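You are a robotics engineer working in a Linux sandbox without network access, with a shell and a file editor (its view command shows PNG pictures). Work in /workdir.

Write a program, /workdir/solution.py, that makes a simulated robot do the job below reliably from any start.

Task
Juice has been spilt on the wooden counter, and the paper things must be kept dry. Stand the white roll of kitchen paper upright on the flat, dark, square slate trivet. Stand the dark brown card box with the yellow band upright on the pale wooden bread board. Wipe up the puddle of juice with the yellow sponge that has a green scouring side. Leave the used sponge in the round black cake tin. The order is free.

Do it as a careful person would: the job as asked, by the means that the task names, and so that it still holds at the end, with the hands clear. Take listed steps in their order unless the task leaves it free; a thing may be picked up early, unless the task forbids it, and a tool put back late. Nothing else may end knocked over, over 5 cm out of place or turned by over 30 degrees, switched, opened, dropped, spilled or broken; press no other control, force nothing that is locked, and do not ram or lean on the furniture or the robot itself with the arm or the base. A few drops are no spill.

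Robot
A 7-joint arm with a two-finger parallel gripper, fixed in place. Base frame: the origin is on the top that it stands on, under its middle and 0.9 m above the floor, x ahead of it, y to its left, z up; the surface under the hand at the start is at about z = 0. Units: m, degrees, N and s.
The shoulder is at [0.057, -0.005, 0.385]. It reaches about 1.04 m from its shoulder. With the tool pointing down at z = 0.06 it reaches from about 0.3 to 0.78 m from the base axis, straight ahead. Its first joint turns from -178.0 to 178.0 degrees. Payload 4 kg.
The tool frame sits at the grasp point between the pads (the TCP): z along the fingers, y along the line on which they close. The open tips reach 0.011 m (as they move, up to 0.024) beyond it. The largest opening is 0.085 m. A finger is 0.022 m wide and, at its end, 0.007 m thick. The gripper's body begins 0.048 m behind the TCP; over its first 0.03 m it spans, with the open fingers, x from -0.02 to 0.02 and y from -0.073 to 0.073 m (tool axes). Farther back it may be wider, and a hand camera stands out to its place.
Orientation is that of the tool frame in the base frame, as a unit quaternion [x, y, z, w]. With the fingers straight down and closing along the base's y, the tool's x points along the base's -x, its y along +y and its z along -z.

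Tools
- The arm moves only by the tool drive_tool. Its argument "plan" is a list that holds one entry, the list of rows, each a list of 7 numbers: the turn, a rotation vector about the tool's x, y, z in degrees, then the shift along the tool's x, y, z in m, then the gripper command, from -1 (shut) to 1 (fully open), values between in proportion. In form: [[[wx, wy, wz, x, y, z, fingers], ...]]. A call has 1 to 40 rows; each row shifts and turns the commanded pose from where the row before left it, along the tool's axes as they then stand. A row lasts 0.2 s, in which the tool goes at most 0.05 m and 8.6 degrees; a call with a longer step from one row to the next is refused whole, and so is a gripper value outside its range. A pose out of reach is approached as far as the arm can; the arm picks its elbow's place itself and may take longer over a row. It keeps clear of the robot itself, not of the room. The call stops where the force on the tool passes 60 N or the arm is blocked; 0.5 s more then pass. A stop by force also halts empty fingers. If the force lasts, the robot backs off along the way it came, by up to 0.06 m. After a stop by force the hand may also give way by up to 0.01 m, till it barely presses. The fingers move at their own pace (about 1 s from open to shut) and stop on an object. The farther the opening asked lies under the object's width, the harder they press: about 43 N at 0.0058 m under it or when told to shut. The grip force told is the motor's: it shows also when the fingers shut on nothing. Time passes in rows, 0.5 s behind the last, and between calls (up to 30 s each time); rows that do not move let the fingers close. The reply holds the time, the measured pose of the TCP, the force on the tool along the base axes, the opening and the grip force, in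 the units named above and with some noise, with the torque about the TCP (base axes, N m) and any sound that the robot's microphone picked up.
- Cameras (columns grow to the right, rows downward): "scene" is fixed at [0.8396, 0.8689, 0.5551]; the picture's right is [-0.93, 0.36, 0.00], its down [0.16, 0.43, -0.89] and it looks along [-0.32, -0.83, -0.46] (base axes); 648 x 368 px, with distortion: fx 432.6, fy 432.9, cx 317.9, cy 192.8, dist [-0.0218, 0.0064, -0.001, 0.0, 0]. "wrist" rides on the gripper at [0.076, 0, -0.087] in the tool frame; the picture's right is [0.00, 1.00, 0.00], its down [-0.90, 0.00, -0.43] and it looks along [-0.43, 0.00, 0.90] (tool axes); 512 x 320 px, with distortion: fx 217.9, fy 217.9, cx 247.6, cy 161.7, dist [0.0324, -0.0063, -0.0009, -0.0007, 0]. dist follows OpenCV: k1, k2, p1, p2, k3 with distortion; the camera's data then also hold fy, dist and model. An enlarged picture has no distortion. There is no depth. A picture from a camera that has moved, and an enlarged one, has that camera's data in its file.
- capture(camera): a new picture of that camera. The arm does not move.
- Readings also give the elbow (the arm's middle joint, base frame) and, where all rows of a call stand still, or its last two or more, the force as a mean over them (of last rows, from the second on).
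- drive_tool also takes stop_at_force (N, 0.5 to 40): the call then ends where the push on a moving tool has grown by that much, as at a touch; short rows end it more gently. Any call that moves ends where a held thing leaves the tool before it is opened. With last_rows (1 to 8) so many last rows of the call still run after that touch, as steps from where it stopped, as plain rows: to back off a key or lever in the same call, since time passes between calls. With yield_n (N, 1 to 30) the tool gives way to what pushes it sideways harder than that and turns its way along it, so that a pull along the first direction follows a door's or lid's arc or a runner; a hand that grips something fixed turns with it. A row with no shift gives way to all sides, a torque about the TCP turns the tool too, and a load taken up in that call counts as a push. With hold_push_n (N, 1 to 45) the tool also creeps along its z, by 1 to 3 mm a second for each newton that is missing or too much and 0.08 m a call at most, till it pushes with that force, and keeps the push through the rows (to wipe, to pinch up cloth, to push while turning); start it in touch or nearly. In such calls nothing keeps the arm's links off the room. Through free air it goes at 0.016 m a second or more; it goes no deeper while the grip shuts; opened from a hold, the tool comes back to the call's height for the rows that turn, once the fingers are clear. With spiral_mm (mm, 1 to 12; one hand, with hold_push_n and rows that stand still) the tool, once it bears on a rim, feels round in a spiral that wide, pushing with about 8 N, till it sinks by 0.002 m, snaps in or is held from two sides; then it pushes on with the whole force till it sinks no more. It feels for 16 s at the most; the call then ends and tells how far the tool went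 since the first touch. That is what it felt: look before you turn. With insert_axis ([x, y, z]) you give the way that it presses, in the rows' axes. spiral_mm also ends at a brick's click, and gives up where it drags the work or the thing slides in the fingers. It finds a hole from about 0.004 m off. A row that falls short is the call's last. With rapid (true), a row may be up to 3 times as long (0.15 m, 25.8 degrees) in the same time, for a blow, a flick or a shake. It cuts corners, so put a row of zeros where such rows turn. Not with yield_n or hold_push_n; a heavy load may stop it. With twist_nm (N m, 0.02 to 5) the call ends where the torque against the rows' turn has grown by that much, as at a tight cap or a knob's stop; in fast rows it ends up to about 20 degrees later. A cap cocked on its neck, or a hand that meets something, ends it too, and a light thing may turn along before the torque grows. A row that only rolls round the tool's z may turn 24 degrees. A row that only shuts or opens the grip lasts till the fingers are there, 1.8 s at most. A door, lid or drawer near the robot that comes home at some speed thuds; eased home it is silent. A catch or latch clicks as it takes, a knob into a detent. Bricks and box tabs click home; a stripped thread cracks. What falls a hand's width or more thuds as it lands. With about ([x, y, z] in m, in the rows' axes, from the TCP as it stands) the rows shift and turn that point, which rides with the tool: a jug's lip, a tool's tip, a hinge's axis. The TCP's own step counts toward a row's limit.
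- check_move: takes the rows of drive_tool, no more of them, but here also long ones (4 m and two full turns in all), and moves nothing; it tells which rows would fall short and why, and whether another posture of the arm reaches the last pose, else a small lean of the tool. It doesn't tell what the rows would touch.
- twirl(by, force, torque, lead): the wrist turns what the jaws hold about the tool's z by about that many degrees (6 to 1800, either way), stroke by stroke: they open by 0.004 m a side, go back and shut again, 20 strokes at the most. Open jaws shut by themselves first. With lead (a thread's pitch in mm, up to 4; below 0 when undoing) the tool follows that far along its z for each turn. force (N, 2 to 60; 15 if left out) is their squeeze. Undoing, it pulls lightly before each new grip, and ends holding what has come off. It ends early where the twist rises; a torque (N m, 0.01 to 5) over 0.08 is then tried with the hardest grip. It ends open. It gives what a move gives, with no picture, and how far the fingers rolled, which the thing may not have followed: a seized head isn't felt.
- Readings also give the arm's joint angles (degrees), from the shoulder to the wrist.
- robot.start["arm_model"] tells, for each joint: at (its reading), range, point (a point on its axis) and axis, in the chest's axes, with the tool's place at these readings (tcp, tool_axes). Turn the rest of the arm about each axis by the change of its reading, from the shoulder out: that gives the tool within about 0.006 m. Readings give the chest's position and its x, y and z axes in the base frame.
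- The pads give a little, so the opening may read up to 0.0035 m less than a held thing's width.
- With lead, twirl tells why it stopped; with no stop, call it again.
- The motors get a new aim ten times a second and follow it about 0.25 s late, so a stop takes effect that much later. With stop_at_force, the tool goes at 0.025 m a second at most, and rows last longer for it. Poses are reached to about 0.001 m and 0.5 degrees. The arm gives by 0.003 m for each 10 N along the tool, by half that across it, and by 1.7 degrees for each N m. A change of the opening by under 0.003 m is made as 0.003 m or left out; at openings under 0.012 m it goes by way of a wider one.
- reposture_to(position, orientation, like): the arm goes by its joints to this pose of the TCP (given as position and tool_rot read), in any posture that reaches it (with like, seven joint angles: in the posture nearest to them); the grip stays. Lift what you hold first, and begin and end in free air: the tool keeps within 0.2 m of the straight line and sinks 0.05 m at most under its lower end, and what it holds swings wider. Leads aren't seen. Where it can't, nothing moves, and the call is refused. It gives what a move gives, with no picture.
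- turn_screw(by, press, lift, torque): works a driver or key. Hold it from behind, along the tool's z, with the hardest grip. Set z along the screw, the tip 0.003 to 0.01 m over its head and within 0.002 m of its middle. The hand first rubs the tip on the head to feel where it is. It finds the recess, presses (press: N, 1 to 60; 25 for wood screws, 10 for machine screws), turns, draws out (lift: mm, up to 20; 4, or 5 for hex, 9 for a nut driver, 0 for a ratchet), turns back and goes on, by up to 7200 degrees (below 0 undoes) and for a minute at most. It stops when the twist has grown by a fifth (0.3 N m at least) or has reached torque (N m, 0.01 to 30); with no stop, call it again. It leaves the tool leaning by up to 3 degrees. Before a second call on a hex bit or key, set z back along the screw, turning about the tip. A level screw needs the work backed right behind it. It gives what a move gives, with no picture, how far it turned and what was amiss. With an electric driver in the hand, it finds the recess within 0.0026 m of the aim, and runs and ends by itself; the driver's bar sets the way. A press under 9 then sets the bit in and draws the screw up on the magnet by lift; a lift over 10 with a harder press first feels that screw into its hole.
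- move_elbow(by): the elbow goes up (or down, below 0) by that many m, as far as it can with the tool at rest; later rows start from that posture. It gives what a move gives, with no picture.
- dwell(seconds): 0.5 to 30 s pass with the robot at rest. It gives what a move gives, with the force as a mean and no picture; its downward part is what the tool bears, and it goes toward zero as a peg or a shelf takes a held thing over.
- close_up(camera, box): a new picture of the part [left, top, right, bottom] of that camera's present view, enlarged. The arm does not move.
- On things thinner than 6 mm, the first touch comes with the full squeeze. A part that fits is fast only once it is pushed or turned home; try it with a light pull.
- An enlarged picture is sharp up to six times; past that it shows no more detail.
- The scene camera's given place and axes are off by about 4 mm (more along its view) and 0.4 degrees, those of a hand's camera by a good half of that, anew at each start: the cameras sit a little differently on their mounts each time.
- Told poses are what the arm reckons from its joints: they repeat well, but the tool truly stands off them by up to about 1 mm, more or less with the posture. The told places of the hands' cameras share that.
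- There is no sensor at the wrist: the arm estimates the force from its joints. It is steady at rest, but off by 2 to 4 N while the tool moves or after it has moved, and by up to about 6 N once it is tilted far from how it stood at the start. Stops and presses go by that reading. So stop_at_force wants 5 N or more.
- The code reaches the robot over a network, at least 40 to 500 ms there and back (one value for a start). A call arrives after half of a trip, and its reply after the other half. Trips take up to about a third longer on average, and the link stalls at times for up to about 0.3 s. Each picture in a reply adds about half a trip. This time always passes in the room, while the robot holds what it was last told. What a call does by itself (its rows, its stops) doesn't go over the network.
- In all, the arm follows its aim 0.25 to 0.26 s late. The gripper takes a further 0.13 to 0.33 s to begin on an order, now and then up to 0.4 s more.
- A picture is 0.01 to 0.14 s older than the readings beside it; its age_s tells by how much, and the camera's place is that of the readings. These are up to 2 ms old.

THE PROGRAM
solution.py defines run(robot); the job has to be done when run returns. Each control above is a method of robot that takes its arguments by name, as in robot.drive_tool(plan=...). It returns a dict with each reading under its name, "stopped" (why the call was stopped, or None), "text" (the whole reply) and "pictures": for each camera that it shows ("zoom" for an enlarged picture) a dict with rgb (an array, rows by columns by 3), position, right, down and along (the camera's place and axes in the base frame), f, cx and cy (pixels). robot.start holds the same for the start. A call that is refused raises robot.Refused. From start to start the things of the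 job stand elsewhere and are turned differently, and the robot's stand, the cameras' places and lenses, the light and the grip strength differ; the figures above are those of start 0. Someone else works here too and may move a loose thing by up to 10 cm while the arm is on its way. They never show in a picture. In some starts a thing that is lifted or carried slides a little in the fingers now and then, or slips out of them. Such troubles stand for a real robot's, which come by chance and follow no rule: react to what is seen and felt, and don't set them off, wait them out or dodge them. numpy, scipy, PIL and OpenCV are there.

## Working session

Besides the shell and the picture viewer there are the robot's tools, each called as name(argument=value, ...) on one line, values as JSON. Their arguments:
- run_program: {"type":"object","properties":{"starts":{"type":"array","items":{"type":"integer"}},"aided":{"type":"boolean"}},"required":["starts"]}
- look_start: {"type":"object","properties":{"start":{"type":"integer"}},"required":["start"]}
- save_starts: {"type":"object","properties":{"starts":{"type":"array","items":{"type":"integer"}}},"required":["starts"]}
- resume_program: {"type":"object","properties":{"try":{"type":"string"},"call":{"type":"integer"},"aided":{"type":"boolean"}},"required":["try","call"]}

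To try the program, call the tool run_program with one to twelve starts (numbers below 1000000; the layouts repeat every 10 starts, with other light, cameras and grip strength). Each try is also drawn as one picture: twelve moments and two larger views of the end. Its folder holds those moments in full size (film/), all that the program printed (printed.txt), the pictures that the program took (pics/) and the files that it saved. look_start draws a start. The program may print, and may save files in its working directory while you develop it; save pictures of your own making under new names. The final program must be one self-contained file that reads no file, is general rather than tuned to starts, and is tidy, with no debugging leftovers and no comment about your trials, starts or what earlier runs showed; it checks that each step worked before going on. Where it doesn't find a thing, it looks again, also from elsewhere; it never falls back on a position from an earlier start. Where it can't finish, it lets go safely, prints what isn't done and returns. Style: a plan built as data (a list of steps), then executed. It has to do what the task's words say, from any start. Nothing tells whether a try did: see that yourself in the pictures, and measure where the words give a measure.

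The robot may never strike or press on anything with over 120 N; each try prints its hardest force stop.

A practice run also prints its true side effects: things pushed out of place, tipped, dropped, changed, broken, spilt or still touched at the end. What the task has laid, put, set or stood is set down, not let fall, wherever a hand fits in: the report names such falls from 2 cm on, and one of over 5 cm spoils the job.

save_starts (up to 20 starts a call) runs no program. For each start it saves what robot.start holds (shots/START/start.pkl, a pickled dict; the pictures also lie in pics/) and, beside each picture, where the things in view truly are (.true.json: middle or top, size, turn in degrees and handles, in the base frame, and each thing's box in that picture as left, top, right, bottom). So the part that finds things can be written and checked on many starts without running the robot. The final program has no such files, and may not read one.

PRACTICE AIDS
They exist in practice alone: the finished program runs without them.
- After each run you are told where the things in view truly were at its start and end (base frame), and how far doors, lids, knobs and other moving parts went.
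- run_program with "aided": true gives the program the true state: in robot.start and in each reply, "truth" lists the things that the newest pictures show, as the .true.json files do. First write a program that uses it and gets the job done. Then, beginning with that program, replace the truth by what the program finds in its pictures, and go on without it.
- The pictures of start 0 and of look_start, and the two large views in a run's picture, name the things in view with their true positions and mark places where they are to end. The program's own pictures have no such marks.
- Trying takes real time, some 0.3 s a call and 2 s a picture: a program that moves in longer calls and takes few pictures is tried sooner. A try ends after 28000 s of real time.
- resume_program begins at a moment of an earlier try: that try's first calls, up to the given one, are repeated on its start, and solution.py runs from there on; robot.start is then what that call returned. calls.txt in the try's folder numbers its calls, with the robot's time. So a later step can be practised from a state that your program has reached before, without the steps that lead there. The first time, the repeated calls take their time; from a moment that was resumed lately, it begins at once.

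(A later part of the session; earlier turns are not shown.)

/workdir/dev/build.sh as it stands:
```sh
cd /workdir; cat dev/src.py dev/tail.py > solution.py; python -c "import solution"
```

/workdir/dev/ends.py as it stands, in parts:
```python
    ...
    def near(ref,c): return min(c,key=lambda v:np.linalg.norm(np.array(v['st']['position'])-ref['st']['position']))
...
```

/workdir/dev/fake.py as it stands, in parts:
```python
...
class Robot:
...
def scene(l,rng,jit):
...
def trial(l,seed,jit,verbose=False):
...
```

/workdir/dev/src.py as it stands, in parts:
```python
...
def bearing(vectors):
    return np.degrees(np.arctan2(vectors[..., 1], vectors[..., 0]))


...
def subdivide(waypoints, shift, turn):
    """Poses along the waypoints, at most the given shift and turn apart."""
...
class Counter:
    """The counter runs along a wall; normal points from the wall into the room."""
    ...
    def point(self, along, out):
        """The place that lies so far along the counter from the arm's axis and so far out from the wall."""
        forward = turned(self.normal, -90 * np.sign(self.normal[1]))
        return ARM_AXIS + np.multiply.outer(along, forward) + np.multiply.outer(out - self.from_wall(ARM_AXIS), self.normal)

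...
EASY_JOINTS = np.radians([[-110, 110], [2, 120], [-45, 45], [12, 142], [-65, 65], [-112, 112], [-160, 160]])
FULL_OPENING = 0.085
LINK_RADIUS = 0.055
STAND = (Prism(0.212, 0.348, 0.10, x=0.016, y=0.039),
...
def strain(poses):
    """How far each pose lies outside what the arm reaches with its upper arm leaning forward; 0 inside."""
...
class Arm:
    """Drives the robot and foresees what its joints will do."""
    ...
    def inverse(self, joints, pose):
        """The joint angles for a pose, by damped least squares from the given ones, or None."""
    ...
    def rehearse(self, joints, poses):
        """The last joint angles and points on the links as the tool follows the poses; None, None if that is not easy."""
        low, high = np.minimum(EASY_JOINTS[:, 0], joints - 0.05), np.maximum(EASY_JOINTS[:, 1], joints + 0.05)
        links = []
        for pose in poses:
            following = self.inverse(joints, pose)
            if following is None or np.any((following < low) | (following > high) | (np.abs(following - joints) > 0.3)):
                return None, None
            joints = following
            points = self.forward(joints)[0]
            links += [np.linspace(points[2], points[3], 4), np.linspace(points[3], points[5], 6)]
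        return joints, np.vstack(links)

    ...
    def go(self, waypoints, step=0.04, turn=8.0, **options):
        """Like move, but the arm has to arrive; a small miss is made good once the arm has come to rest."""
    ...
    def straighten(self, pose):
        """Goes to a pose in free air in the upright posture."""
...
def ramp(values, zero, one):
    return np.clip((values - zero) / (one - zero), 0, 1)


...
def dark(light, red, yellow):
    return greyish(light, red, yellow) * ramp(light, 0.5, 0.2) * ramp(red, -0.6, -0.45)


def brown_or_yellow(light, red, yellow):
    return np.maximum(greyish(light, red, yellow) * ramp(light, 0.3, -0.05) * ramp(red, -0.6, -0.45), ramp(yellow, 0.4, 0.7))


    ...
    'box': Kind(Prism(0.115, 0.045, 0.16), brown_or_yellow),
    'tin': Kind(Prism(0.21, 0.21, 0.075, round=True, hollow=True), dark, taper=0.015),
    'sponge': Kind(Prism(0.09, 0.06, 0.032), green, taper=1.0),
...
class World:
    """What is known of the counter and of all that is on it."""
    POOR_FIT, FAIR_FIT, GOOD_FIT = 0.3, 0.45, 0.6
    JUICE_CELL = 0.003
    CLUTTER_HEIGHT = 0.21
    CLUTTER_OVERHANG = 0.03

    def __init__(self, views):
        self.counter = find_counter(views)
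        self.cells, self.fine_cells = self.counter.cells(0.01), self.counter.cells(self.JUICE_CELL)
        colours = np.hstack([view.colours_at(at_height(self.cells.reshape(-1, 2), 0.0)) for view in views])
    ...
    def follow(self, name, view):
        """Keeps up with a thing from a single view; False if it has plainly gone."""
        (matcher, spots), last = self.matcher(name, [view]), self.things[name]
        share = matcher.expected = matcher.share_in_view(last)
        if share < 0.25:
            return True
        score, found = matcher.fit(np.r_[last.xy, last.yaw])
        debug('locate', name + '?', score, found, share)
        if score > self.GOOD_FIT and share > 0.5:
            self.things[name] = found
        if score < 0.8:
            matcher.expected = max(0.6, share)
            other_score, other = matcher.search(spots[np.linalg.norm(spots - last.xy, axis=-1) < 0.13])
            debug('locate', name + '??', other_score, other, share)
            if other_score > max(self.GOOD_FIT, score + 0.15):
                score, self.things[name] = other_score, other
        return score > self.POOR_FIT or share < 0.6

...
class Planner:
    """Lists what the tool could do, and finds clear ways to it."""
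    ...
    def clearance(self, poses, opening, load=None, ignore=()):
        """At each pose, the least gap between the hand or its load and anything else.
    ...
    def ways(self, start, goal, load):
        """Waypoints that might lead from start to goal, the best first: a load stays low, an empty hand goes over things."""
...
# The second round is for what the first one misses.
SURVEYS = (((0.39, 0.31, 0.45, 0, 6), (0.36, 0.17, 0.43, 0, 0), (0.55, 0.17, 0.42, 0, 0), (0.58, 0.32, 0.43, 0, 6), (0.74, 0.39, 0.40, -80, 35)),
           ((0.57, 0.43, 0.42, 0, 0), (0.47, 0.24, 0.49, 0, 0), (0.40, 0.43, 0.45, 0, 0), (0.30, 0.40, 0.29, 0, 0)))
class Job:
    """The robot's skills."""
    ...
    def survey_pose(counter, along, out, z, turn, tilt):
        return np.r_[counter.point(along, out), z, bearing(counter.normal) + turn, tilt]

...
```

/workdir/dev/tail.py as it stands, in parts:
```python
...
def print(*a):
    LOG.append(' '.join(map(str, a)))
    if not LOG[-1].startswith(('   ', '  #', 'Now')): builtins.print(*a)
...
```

```bash
cd /workdir; cp dev/src.py dev/src_v2.py; python - <<'E'
s=open('dev/src.py').read()
def rep(a,b):
    global s
    assert s.count(a)==1,(s.count(a),a); s=s.replace(a,b)
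rep("""def brown_or_yellow(""","""def black(light, red, yellow):
    return dark(light, red, yellow) * ramp(red - 0.5 * yellow, -0.04, -0.09)


def brown_or_yellow(""")
rep("hollow=True), dark, taper=0.015)","hollow=True), black, taper=0.015)")
rep("POOR_FIT, FAIR_FIT, GOOD_FIT = 0.3, 0.45, 0.6","POOR_FIT, FAIR_FIT, GOOD_FIT = 0.3, 0.5, 0.6")
rep("        if score < 0.8:\n","        if score < (0.8 if share > 0.5 else self.POOR_FIT):\n")
rep("((0.39, 0.31, 0.45, 0, 6), (0.36","((0.37, 0.32, 0.45, 0, 15), (0.36")
rep("(0.58, 0.32, 0.43, 0, 6)","(0.58, 0.33, 0.43, 0, 12)")
rep("FULL_OPENING = 0.085\n","JOINT_SLACK = np.radians([3, 3, 20, 3, 20, 3, 3])\nFULL_OPENING = 0.085\n")
rep("np.minimum(EASY_JOINTS[:, 0], joints - 0.05), np.maximum(EASY_JOINTS[:, 1], joints + 0.05)","np.minimum(EASY_JOINTS[:, 0], joints - JOINT_SLACK), np.maximum(EASY_JOINTS[:, 1], joints + JOINT_SLACK)")
open('dev/src.py','w').write(s)
E
python dev/fake.py base | cut -c1-200
python - <<'E'
import sys; sys.path.insert(0,'dev')
import numpy as np, src as S, fake as F
for l in range(10):
    r=F.Robot(l); w=F.scene(l,None,[]); arm=S.Arm(r); p=np.r_[w.counter.point(0.42,0.3),.46,S.bearing(w.counter.normal),0]; arm.straighten(p); out=[]
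    for sp in S.SURVEYS[0]:
        q=S.Job.survey_pose(w.counter,*sp); arm.go([q]); out.append(np.degrees(arm.joints).round().astype(int)[[1,2,3,4,5]].tolist()+[round(S.strain(q[None])[0],3)])
    print(l,out)
E
```

```text
0 0 r0 b20 s0 All done. [0, 0, 0] q2min 6 q3 38 q5 47 q7 143 rows 534 3s
1 0 r0 b35 s0 All done. [0, 0, 0] q2min 7 q3 50 q5 60 q7 126 rows 574 4s
2 0 r0 b35 s0 All done. [0, 10, 0] q2min 6 q3 43 q5 52 q7 144 rows 600 4s
3 0 r0 b0 b20 s-12 All done. [0, 30, 0] q2min 7 q3 26 q5 43 q7 125 rows 633 9s
4 0 r0 b0 b20 s0 All done. [0, 0, 0] q2min 7 q3 44 q5 38 q7 124 rows 620 8s
5 0 r0   Trouble: there is no clear way within reach   Trouble: there is no clear way within reach s0 b35 All done. [14, 0, 0] q2min 7 q3 45 q5 27 q7 120 rows 576 27s
6 0 r0   Trouble: there is no clear way within reach b20 s0 All done. [0, 0, 0] q2min 7 q3 35 q5 26 q7 126 rows 532 5s
7 0 r0 b0 b48 s0 All done. [0, 10, 0] q2min 6 q3 35 q5 30 q7 131 rows 648 5s
8 0 r0 b0 b48 s0 All done. [0, 0, 0] q2min 6 q3 43 q5 42 q7 102 rows 614 9s
9 0 r0 b0 b35 s0 All done. [0, 0, 0] q2min 6 q3 28 q5 26 q7 137 rows 639 7s
0 [[8, 1, 91, -15, 82, np.float64(0.0)], [9, 6, 92, -1, 79, np.float64(0.0)], [36, 6, 54, -3, 91, np.float64(0.0)], [39, 1, 47, -13, 94, np.float64(0.0)], [39, 21, 63, -22, 46, np.float64(0.0)]]
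1 [[12, 1, 87, -14, 87, np.float64(0.0)], [15, 6, 85, -2, 80, np.float64(0.0)], [41, 5, 45, -3, 95, np.float64(0.0)], [41, 0, 43, -12, 98, np.float64(0.0)], [38, 17, 64, -25, 46, np.float64(0.0)]]
2 [[10, 1, 89, -15, 85, np.float64(0.0)], [12, 6, 89, -1, 80, np.float64(0.0)], [38, 5, 49, -3, 93, np.float64(0.0)], [40, 1, 45, -12, 96, np.float64(0.0)], [38, 19, 64, -24, 46, np.float64(0.0)]]
3 [[12, 1, 87, -14, 87, np.float64(0.0)], [15, 6, 85, -2, 80, np.float64(0.0)], [41, 5, 45, -3, 95, np.float64(0.0)], [41, 0, 43, -12, 98, np.float64(0.0)], [38, 17, 65, -25, 46, np.float64(0.0)]]
4 [[8, 1, 91, -15, 82, np.float64(0.0)], [9, 6, 92, -1, 79, np.float64(0.0)], [36, 6, 54, -3, 91, np.float64(0.0)], [39, 1, 47, -13, 94, np.float64(0.0)], [39, 21, 63, -22, 46, np.float64(0.0)]]
5 [[10, 1, 89, -15, 85, np.float64(0.0)], [12, 6, 89, -1, 80, np.float64(0.0)], [38, 5, 49, -3, 93, np.float64(0.0)], [40, 1, 45, -12, 96, np.float64(0.0)], [38, 19, 65, -24, 46, np.float64(0.0)]]
6 [[10, 1, 90, -15, 85, np.float64(0.0)], [11, 6, 89, -1, 79, np.float64(0.0)], [38, 5, 50, -3, 92, np.float64(0.0)], [40, 1, 46, -13, 96, np.float64(0.0)], [38, 19, 64, -24, 46, np.float64(0.0)]]
7 [[12, 1, 87, -14, 87, np.float64(0.0)], [15, 6, 85, -2, 80, np.float64(0.0)], [41, 5, 45, -3, 95, np.float64(0.0)], [41, 0, 43, -12, 98, np.float64(0.0)], [38, 17, 64, -25, 46, np.float64(0.0)]]
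8 [[8, 0, 91, -15, 81, np.float64(0.0)], [8, 6, 94, -1, 79, np.float64(0.0)], [35, 6, 56, -3, 90, np.float64(0.0)], [39, 1, 47, -13, 94, np.float64(0.0)], [40, 23, 61, -21, 46, np.float64(0.0)]]
9 [[10, 1, 90, -15, 85, np.float64(0.0)], [11, 6, 89, -1, 79, np.float64(0.0)], [38, 5, 50, -3, 92, np.float64(0.0)], [40, 1, 45, -13, 96, np.float64(0.0)], [38, 19, 64, -24, 46, np.float64(0.0)]]
```

```bash
cd /workdir; for a in "5 0" "6 0"; do echo "== $a"; python dev/fake.py one $a 2>&1 | sed 's/np.float64//g; s/Grip(along=//' | cut -c1-200 > /tmp/o.txt; head -1 /tmp/o.txt; awk '/Now: stand the box/{f=1} f{print} /Trouble/{if(f)exit}' /tmp/o.txt | awk 'NR<14 || NR%6==0' | head -40; done
```

```text
== 5 0
{'roll': (array([0.595, 0.441]), -47), 'box': (array([0.571, 0.156]), -13), 'tin': (array([0.402, 0.055]), 126), 'sponge': (array([0.169, 0.236]), 165), 'board': (array([0.606, 0.722]), -142), 'trivet
Now: stand the box on the bread board
    choose 3 0.7081945791569326 [  0.536   0.164   0.171 -13.     35.   ] -0.036, across=0, up=0.137, tilt=35, cost=(0.43209776300022)) [[  0.333   0.25    0.45  135.     15.   ] [  0.454   0.253   0.
    choose 200 0.08209776300022004 [ 0.584  0.693  0.216 52.902 35.   ] -0.036, across=0, up=0.137, tilt=35, cost=0.35) None
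    choose 200 0.18278346380105606 [ 0.576  0.687  0.216 52.902 35.   ] -0.036, across=0, up=0.137, tilt=35, cost=0.35) None
    choose 200 0.18783139916370167 [ 0.578  0.7    0.216 37.902 35.   ] -0.036, across=0, up=0.137, tilt=35, cost=0.35) None
    choose 200 0.2152489710057911 [ 0.578  0.701  0.216 52.902 35.   ] -0.036, across=0, up=0.137, tilt=35, cost=0.35) None
    choose 3 0.8798260444078642 [  0.536   0.164   0.171 -13.     48.   ] -0.036, across=0, up=0.137, tilt=48, cost=(0.56209776300022)) None
    choose 3 1.3710957310733067 [  0.542   0.163   0.171 -13.     20.   ] -0.03, across=0, up=0.137, tilt=20, cost=(1.1439314425934939)) [[  0.333   0.25    0.45  135.     15.   ] [  0.438   0.206   0
    choose 49 0.9439314425934939 [ 0.547  0.653  0.216 52.902 20.   ] -0.03, across=0, up=0.137, tilt=20, cost=0.2) None
    choose 49 0.9879207842791542 [ 0.541  0.661  0.216 52.902 20.   ] -0.03, across=0, up=0.137, tilt=20, cost=0.2) None
    choose 49 1.043917940402773 [ 0.547  0.651  0.216 37.902 20.   ] -0.03, across=0, up=0.137, tilt=20, cost=0.2) None
    choose 49 1.058164101370308 [ 0.534  0.669  0.216 52.902 20.   ] -0.03, across=0, up=0.137, tilt=20, cost=0.2) None
    choose 4 0.46288655925355815 [  0.571   0.156   0.167 167.      0.   ] 0, across=0, up=0.133, tilt=0.0, cost=(0.13913513592469853)) [[  0.333   0.25    0.45  135.     15.   ] [  0.452   0.203   0.
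    choose 200 0.18783139916370167 [ 0.578  0.7    0.216 37.902 35.   ] -0.036, across=0, up=0.137, tilt=35, cost=0.35) None
    choose 200 0.18300631656132765 [ 0.576  0.687  0.216 52.902 48.   ] -0.036, across=0, up=0.137, tilt=48, cost=0.48) None
    choose 111 0.22148688620911205 [ 0.503  0.25   0.198 29.426  0.   ] 0, across=0, up=0.133, tilt=0.0, cost=0.0) [[  0.571   0.156   0.167 167.      0.   ] [  0.537   0.203   0.162  98.213   0.   ] 
    choose 2 1.2495057456689531 [ 0.477  0.235  0.171 29.426 20.   ] -0.03, across=0, up=0.137, tilt=20, cost=(1.1439314425934939)) [[ 0.503  0.25   0.308 29.426  0.   ] [ 0.49   0.243  0.308 29.426 1
    choose 2 0.5398184167171979 [ 0.485  0.219  0.171 27.279 35.   ] -0.036, across=0, up=0.137, tilt=35, cost=(0.43209776300022)) [[ 0.517  0.236  0.308 27.279  0.   ] [ 0.501  0.228  0.308 27.279 17
    choose 49 0.9439314425934939 [ 0.547  0.653  0.216 52.902 20.   ] -0.03, across=0, up=0.137, tilt=20, cost=0.2) None
    choose 200 0.08209776300022004 [ 0.584  0.693  0.216 52.902 35.   ] -0.036, across=0, up=0.137, tilt=35, cost=0.35) None
    choose 49 0.9879207842791542 [ 0.541  0.661  0.216 52.902 20.   ] -0.03, across=0, up=0.137, tilt=20, cost=0.2) None
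    choose 200 0.08209776300022004 [ 0.584  0.693  0.216 52.902 35.   ] -0.036, across=0, up=0.137, tilt=35, cost=0.35) None
== 6 0
{'roll': (array([ 0.604, -0.05 ]), 180), 'box': (array([ 0.297, -0.024]), -94), 'tin': (array([ 0.4 , -0.22]), 180), 'sponge': (array([0.41, 0.01]), 53), 'board': (array([0.846, 0.094]), 157), 'trivet
Now: stand the box on the bread board
    choose 5 0.5884615245773148 [ 0.295 -0.054  0.171 86.    20.   ] -0.03, across=0, up=0.137, tilt=20, cost=(0.3371385508524486)) None
    choose 5 0.7516886180678166 [  0.299   0.006   0.171 -94.     20.   ] -0.03, across=0, up=0.137, tilt=20, cost=(0.3371385508524486)) None
    choose 5 1.0251101399804559 [ 0.294 -0.06   0.171 86.    35.   ] -0.036, across=0, up=0.137, tilt=35, cost=(0.4954619390885604)) None
    choose 5 1.0588511819938513 [  0.3     0.012   0.171 -94.     35.   ] -0.036, across=0, up=0.137, tilt=35, cost=(0.4954619390885604)) None
    choose 5 1.3147526859380707 [  0.3     0.012   0.171 -94.     48.   ] -0.036, across=0, up=0.137, tilt=48, cost=(0.6254619390885604)) None
    choose 5 0.781612225267269 [ 0.295 -0.054  0.171 86.    20.   ] -0.03, across=0, up=0.137, tilt=20, cost=(0.5302892515424029)) None
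    choose 5 0.9448393187577709 [  0.299   0.006   0.171 -94.     20.   ] -0.03, across=0, up=0.137, tilt=20, cost=(0.5302892515424029)) None
    choose 5 1.2260846269919083 [ 0.294 -0.06   0.171 86.    35.   ] -0.036, across=0, up=0.137, tilt=35, cost=(0.6964364261000129)) None
    choose 5 1.2598256690053038 [  0.3     0.012   0.171 -94.     35.   ] -0.036, across=0, up=0.137, tilt=35, cost=(0.6964364261000129)) None
    choose 5 1.5554653348273613 [  0.3     0.012   0.171 -94.     48.   ] -0.036, across=0, up=0.137, tilt=48, cost=(0.8661745879778509)) None
  Trouble: there is no clear way within reach
```

```bash
cd /workdir; cat > dev/why.py <<'E'
"""why routes fail: why.py L SEED"""
import sys,collections; sys.path.insert(0,'dev')
import numpy as np, src as S, fake as F
from itertools import compress
def route(self,start,joints,work,opening,load):
    r=_route(self,start,joints,work,opening,load)
    if r is None:
        C=collections.Counter(); ends=np.array([start,work[0]]); eg,ss=self.clearance(ends,opening,load)-.003,S.strain(ends)[0]
        for way in self.ways(*ends,load):
            poses=S.subdivide(way,.02,7); near=np.linalg.norm(poses[:,None,:2]-ends[:,:2],axis=-1)<.05
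            if (S.strain(poses)>near[:,0]*(ss+.003)).any(): C['strain']+=1; continue
            if (self.clearance(poses,opening,load)<np.where(near,eg,np.inf).min(1,initial=self.TRAVEL)).any(): C['clear']+=1; continue
            if sum(v for k,v in C.items() if k[0] in 'qlji')>24: C['untried']+=1; continue
            low,high=np.minimum(S.EASY_JOINTS[:,0],joints-S.JOINT_SLACK),np.maximum(S.EASY_JOINTS[:,1],joints+S.JOINT_SLACK); q=joints; why='link'
            for p in S.subdivide([*way,*work],.03,8):
                f=self.arm.inverse(q,p)
                if f is None: why='ik'; break
                bad=(f<low)|(f>high)
                if bad.any(): why='q%d%s'%(np.argmax(bad)+1,'-' if (f<low).any() else '+'); break
                if (abs(f-q)>.3).any(): why='jump'; break
                q=f
            C[why]+=1
        print('FAIL',load and load.name,start.round(2),work[0].round(2),np.degrees(joints).round()[[1,2,4]],dict(C),flush=True); N[0]+=1
        if N[0]>=int(sys.argv[3]): sys.exit()
    return r
N=[0]; _route=S.Planner.route; S.Planner.route=route
F.trial(int(sys.argv[1]),int(sys.argv[2]),list(S.KINDS) if int(sys.argv[2]) else [])
E
python dev/why.py 5 0 22; python dev/why.py 6 0 10
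```

```text
FAIL box [  0.54   0.16   0.17 -13.    35.  ] [ 0.58  0.69  0.18 52.9  35.  ] [43. 41. 18.] {'clear': 311, 'strain': 40}
FAIL box [  0.54   0.16   0.17 -13.    35.  ] [ 0.58  0.69  0.18 52.9  35.  ] [43. 41. 18.] {'clear': 311, 'strain': 40}
FAIL box [  0.54   0.16   0.17 -13.    35.  ] [ 0.58  0.7   0.18 37.9  35.  ] [43. 41. 18.] {'clear': 284, 'strain': 67}
FAIL box [  0.54   0.16   0.17 -13.    35.  ] [ 0.58  0.7   0.18 52.9  35.  ] [43. 41. 18.] {'clear': 310, 'strain': 41}
FAIL None [  0.33   0.25   0.45 135.    15.  ] [  0.54   0.16   0.24 -13.    48.  ] [ 10.   2. -15.] {'strain': 207, 'jump': 5, 'q5-': 19, 'q3+': 1, 'clear': 20, 'untried': 99}
FAIL box [  0.54   0.16   0.17 -13.    20.  ] [ 0.55  0.65  0.18 52.9  20.  ] [38. 23. -6.] {'clear': 236, 'strain': 115}
FAIL box [  0.54   0.16   0.17 -13.    20.  ] [ 0.54  0.66  0.18 52.9  20.  ] [38. 23. -6.] {'clear': 212, 'strain': 139}
FAIL box [  0.54   0.16   0.17 -13.    20.  ] [ 0.55  0.65  0.18 37.9  20.  ] [38. 23. -6.] {'clear': 212, 'strain': 139}
FAIL box [  0.54   0.16   0.17 -13.    20.  ] [ 0.53  0.67  0.18 52.9  20.  ] [38. 23. -6.] {'clear': 211, 'strain': 140}
FAIL box [ 0.53  0.18  0.17 21.16 35.  ] [ 0.58  0.69  0.18 52.9  35.  ] [35. -0.  0.] {'clear': 323, 'strain': 28}
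FAIL box [ 0.53  0.18  0.17 21.16 35.  ] [ 0.58  0.69  0.18 52.9  35.  ] [35. -0.  0.] {'clear': 323, 'strain': 28}
FAIL box [ 0.53  0.18  0.17 21.16 35.  ] [ 0.58  0.7   0.18 37.9  35.  ] [35. -0.  0.] {'clear': 297, 'strain': 54}
FAIL box [ 0.53  0.18  0.17 21.16 35.  ] [ 0.58  0.7   0.18 52.9  35.  ] [35. -0.  0.] {'clear': 323, 'strain': 28}
FAIL box [ 0.53  0.18  0.17 21.16 48.  ] [ 0.58  0.69  0.18 52.9  48.  ] [43. -0.  0.] {'clear': 296, 'strain': 55}
FAIL box [ 0.53  0.18  0.17 21.16 48.  ] [ 0.58  0.7   0.18 37.9  48.  ] [43. -0.  0.] {'clear': 296, 'strain': 55}
FAIL box [ 0.53  0.18  0.17 21.16 48.  ] [ 0.59  0.7   0.18 52.9  48.  ] [43. -0.  0.] {'clear': 298, 'strain': 53}
FAIL box [ 0.53  0.18  0.17 21.16 48.  ] [ 0.58  0.69  0.18 52.9  48.  ] [43. -0.  0.] {'clear': 295, 'strain': 56}
FAIL box [ 0.53  0.18  0.17 21.16 20.  ] [ 0.55  0.65  0.18 52.9  20.  ] [34. -0.  0.] {'clear': 237, 'strain': 114}
FAIL box [ 0.53  0.18  0.17 21.16 20.  ] [ 0.54  0.66  0.18 52.9  20.  ] [34. -0.  0.] {'clear': 213, 'strain': 138}
FAIL box [ 0.53  0.18  0.17 21.16 20.  ] [ 0.55  0.65  0.18 37.9  20.  ] [34. -0.  0.] {'clear': 213, 'strain': 138}
FAIL box [ 0.53  0.18  0.17 21.16 20.  ] [ 0.53  0.67  0.18 52.9  20.  ] [34. -0.  0.] {'clear': 213, 'strain': 138}
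FAIL box [ 0.47  0.23  0.17 29.43 35.  ] [ 0.58  0.69  0.18 52.9  35.  ] [34. -0.  0.] {'clear': 324, 'strain': 27}
FAIL None [ 0.43 -0.01  0.45 90.   15.  ] [ 0.29 -0.05  0.24 86.   20.  ] [ 10.   2. -15.] {'strain': 232, 'q7+': 25, 'untried': 40, 'clear': 54}
FAIL None [ 0.43 -0.01  0.45 90.   15.  ] [  0.3    0.01   0.24 -94.    20.  ] [ 10.   2. -15.] {'strain': 351}
FAIL None [ 0.43 -0.01  0.45 90.   15.  ] [ 0.29 -0.06  0.24 86.   35.  ] [ 10.   2. -15.] {'q7+': 25, 'strain': 175, 'clear': 108, 'untried': 43}
FAIL None [ 0.43 -0.01  0.45 90.   15.  ] [  0.3    0.01   0.24 -94.    35.  ] [ 10.   2. -15.] {'strain': 351}
FAIL None [ 0.43 -0.01  0.45 90.   15.  ] [  0.3    0.01   0.24 -94.    48.  ] [ 10.   2. -15.] {'strain': 351}
FAIL None [ 0.43 -0.01  0.45 90.   15.  ] [ 0.29 -0.05  0.24 86.   20.  ] [ 10.   2. -15.] {'strain': 232, 'q7+': 25, 'untried': 40, 'clear': 54}
FAIL None [ 0.43 -0.01  0.45 90.   15.  ] [  0.3    0.01   0.24 -94.    20.  ] [ 10.   2. -15.] {'strain': 351}
FAIL None [ 0.43 -0.01  0.45 90.   15.  ] [ 0.29 -0.06  0.24 86.   35.  ] [ 10.   2. -15.] {'q7+': 25, 'strain': 175, 'clear': 108, 'untried': 43}
FAIL None [ 0.43 -0.01  0.45 90.   15.  ] [  0.3    0.01   0.24 -94.    35.  ] [ 10.   2. -15.] {'strain': 351}
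FAIL None [ 0.43 -0.01  0.45 90.   15.  ] [  0.3    0.01   0.24 -94.    48.  ] [ 10.   2. -15.] {'strain': 351}
```

```bash
cd /workdir; python - <<'E'
import pickle
s=pickle.load(open('shots/6/start.pkl','rb')); print(s['arm_model']['range'])
E
grep -n "picture 1[0-9] \|reposture\|choose" runs/015_start46/log.txt | cut -c1-210 | sed -n 8,24p; grep -h " drive t" runs/015_start46/log.txt | cut -c1-110 | sed -n 24,40p
```

```text
[[-175.0, 175.0], [-126.0, 126.0], [-175.0, 175.0], [2.0, 145.0], [-175.0, 175.0], [-117.0, 117.0], [-175.0, 175.0]]
62:  #37 picture 11 []
63:    choose 2 30.0 [ 0.64 -0.01  0.43 90.    6.  ] None [[ 0.611 -0.159  0.42  90.162 -0.081] [ 0.625 -0.085  0.425 90.081  2.959] [ 0.64  -0.01   0.43  90.     6.   ] [ 0.64  -0.01   0.43  90.     6.   ]]
65:  #39 picture 12 []
66:    choose 1 40.0 [ 0.8   0.06  0.4  10.   35.  ] None [[ 0.64  -0.01   0.43  89.756  5.51 ] [ 0.72   0.025  0.415 49.878 20.255] [ 0.8    0.06   0.4   10.    35.   ] [ 0.8    0.06   0.4   10.    35.   ]]
69:  #42 picture 13 []
78:    choose 5 0.5913446950539605 [ 0.294 -0.054  0.171 87.708 20.   ] Grip(along=-0.03, across=0, up=0.137, tilt=20, cost=np.float64(0.3370329338901653)) [[ 0.8    0.06   0.4    9.995 35.049] [ 0.547  0.003  
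79:    choose 200 0.1370329338901653 [ 0.813  0.099  0.216 -8.07  20.   ] Grip(along=-0.03, across=0, up=0.137, tilt=20, cost=0.2) [[ 0.294 -0.054  0.191 87.708 20.   ] [ 0.568 -0.025  0.191 -8.07  20.   ] [ 0.
81:  #45 picture 14 []
89:  #49 picture 15 []
92:  #51 picture 16 []
94:    choose 200 0.1370329338901653 [ 0.813  0.099  0.216 -8.07  20.   ] Grip(along=-0.03, across=0, up=0.137, tilt=20, cost=np.float64(0.3370329338901653)) [[ 0.293 -0.056  0.19  86.935 19.947] [ 0.568 -0.026
96:  #53 picture 17 []
100:  #55 picture 18 []
104:  #57 picture 19 []
121:    choose 5 0.0 [ 0.8   0.06  0.4  10.   35.  ] None [[ 0.815  0.099  0.326 -8.281 19.979] [ 0.808  0.079  0.363  0.859 27.489] [ 0.8    0.06   0.4   10.    35.   ] [ 0.8    0.06   0.4   10.    35.   ]]
126:    choose 4 10.0 [ 0.64 -0.01  0.43 90.    6.  ] None [[ 0.8    0.06   0.4   10.037 34.847] [ 0.72   0.025  0.415 50.019 20.424] [ 0.64  -0.01   0.43  90.     6.   ] [ 0.64  -0.01   0.43  90.     6.   ]]
130:    choose 3 20.0 [ 0.61 -0.16  0.42 90.    0.  ] None [[ 0.64  -0.01   0.43  89.992  5.838] [ 0.625 -0.085  0.425 89.996  2.919] [ 0.61  -0.16   0.42  90.     0.   ] [ 0.61  -0.16   0.42  90.     0.   ]]
  #36 drive t=82 [0.6107, -0.1591, 0.4204] [-15.7, 37.8, 1.2, 49.8, -0.6, 92.2, 106.7] F [0.2, 0.1, -1.3] op 0
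  #38 drive t=84 [0.6401, -0.0101, 0.4302] [-4.8, 39.7, -2.0, 45.0, -4.3, 95.6, 92.7] F [-0.7, -1.6, -1.4] op 
  #40 drive t=88 [0.7996, 0.0592, 0.3994] [8.7, 38.0, 12.6, 64.1, -18.9, 45.2, 18.0] F [-2.3, -1.0, -1.9] op 0
  #43 drive t=93 [0.8001, 0.0599, 0.4] [2.4, 37.8, -0.7, 63.9, -5.4, 43.6, 9.9] F [-0.8, -2.9, -0.9] op 0.0747
  #44 drive t=98 [0.2939, -0.0545, 0.2369] [-62.2, 18.5, -33.0, 131.0, -11.5, 43.5, 126.7] F [-2.4, -2.0, -2.6
  #46 drive t=100 [0.2929, -0.0559, 0.202] [-59.7, 24.2, -30.9, 133.9, -9.6, 34.8, 125.1] F [1.8, -1.2, -0.9] 
  #47 drive t=103 [0.2933, -0.0558, 0.137] [-55.4, 36.3, -26.7, 137.5, -5.9, 18.9, 124.6] F [0.9, -0.2, -1.6] 
  #48 drive t=105 [0.2936, -0.0562, 0.1372] [-55.9, 36.5, -27.0, 137.3, -5.8, 19.2, 125.0] F [0.8, -0.5, -0.8]
  #50 drive t=108 [0.293, -0.056, 0.1704] [-58.1, 30.2, -29.6, 135.8, -7.1, 27.2, 124.2] F [-0.5, -1.2, -5.0] 
  #52 drive t=113 [0.3713, -0.047, 0.1911] [-49.9, 26.7, -27.8, 132.2, -20.1, 23.3, 103.3] F [-1.5, -1.9, -5.7
  #54 drive t=120 [0.4896, -0.0353, 0.1901] [-17.2, 27.4, -6.8, 125.0, -32.9, 12.6, 61.7] F [0.4, -3.4, -4.7] 
  #56 drive t=126 [0.6022, -0.0078, 0.1904] [17.6, 36.7, 24.7, 107.4, -34.2, 21.5, 22.6] F [-0.6, -1.0, -2.5] 
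  #58 drive t=132 [0.7084, 0.0455, 0.19] [24.0, 48.6, 31.8, 83.8, -32.8, 36.0, 10.1] F [-0.3, -1.6, -5.1] op 0
  #60 drive t=138 [0.8139, 0.0982, 0.1901] [22.7, 62.9, 35.9, 51.7, -32.1, 53.6, -2.7] F [0.1, -1.3, -3.8] op 
  #62 drive t=142 [0.8152, 0.099, 0.1513] [22.4, 65.6, 34.4, 53.0, -32.6, 49.4, -2.3] F [0.4, -1.4, -1.9] op 0
  #63 drive t=144 [0.8153, 0.099, 0.1512] [22.4, 65.6, 34.4, 52.9, -32.6, 49.5, -2.2] F [-0.2, -1.4, 0.0] op 0
  #64 drive t=146 [0.8154, 0.0988, 0.2161] [22.1, 61.3, 35.5, 49.6, -30.2, 56.5, -3.9] F [-1.0, -1.8, -1.3] op
```

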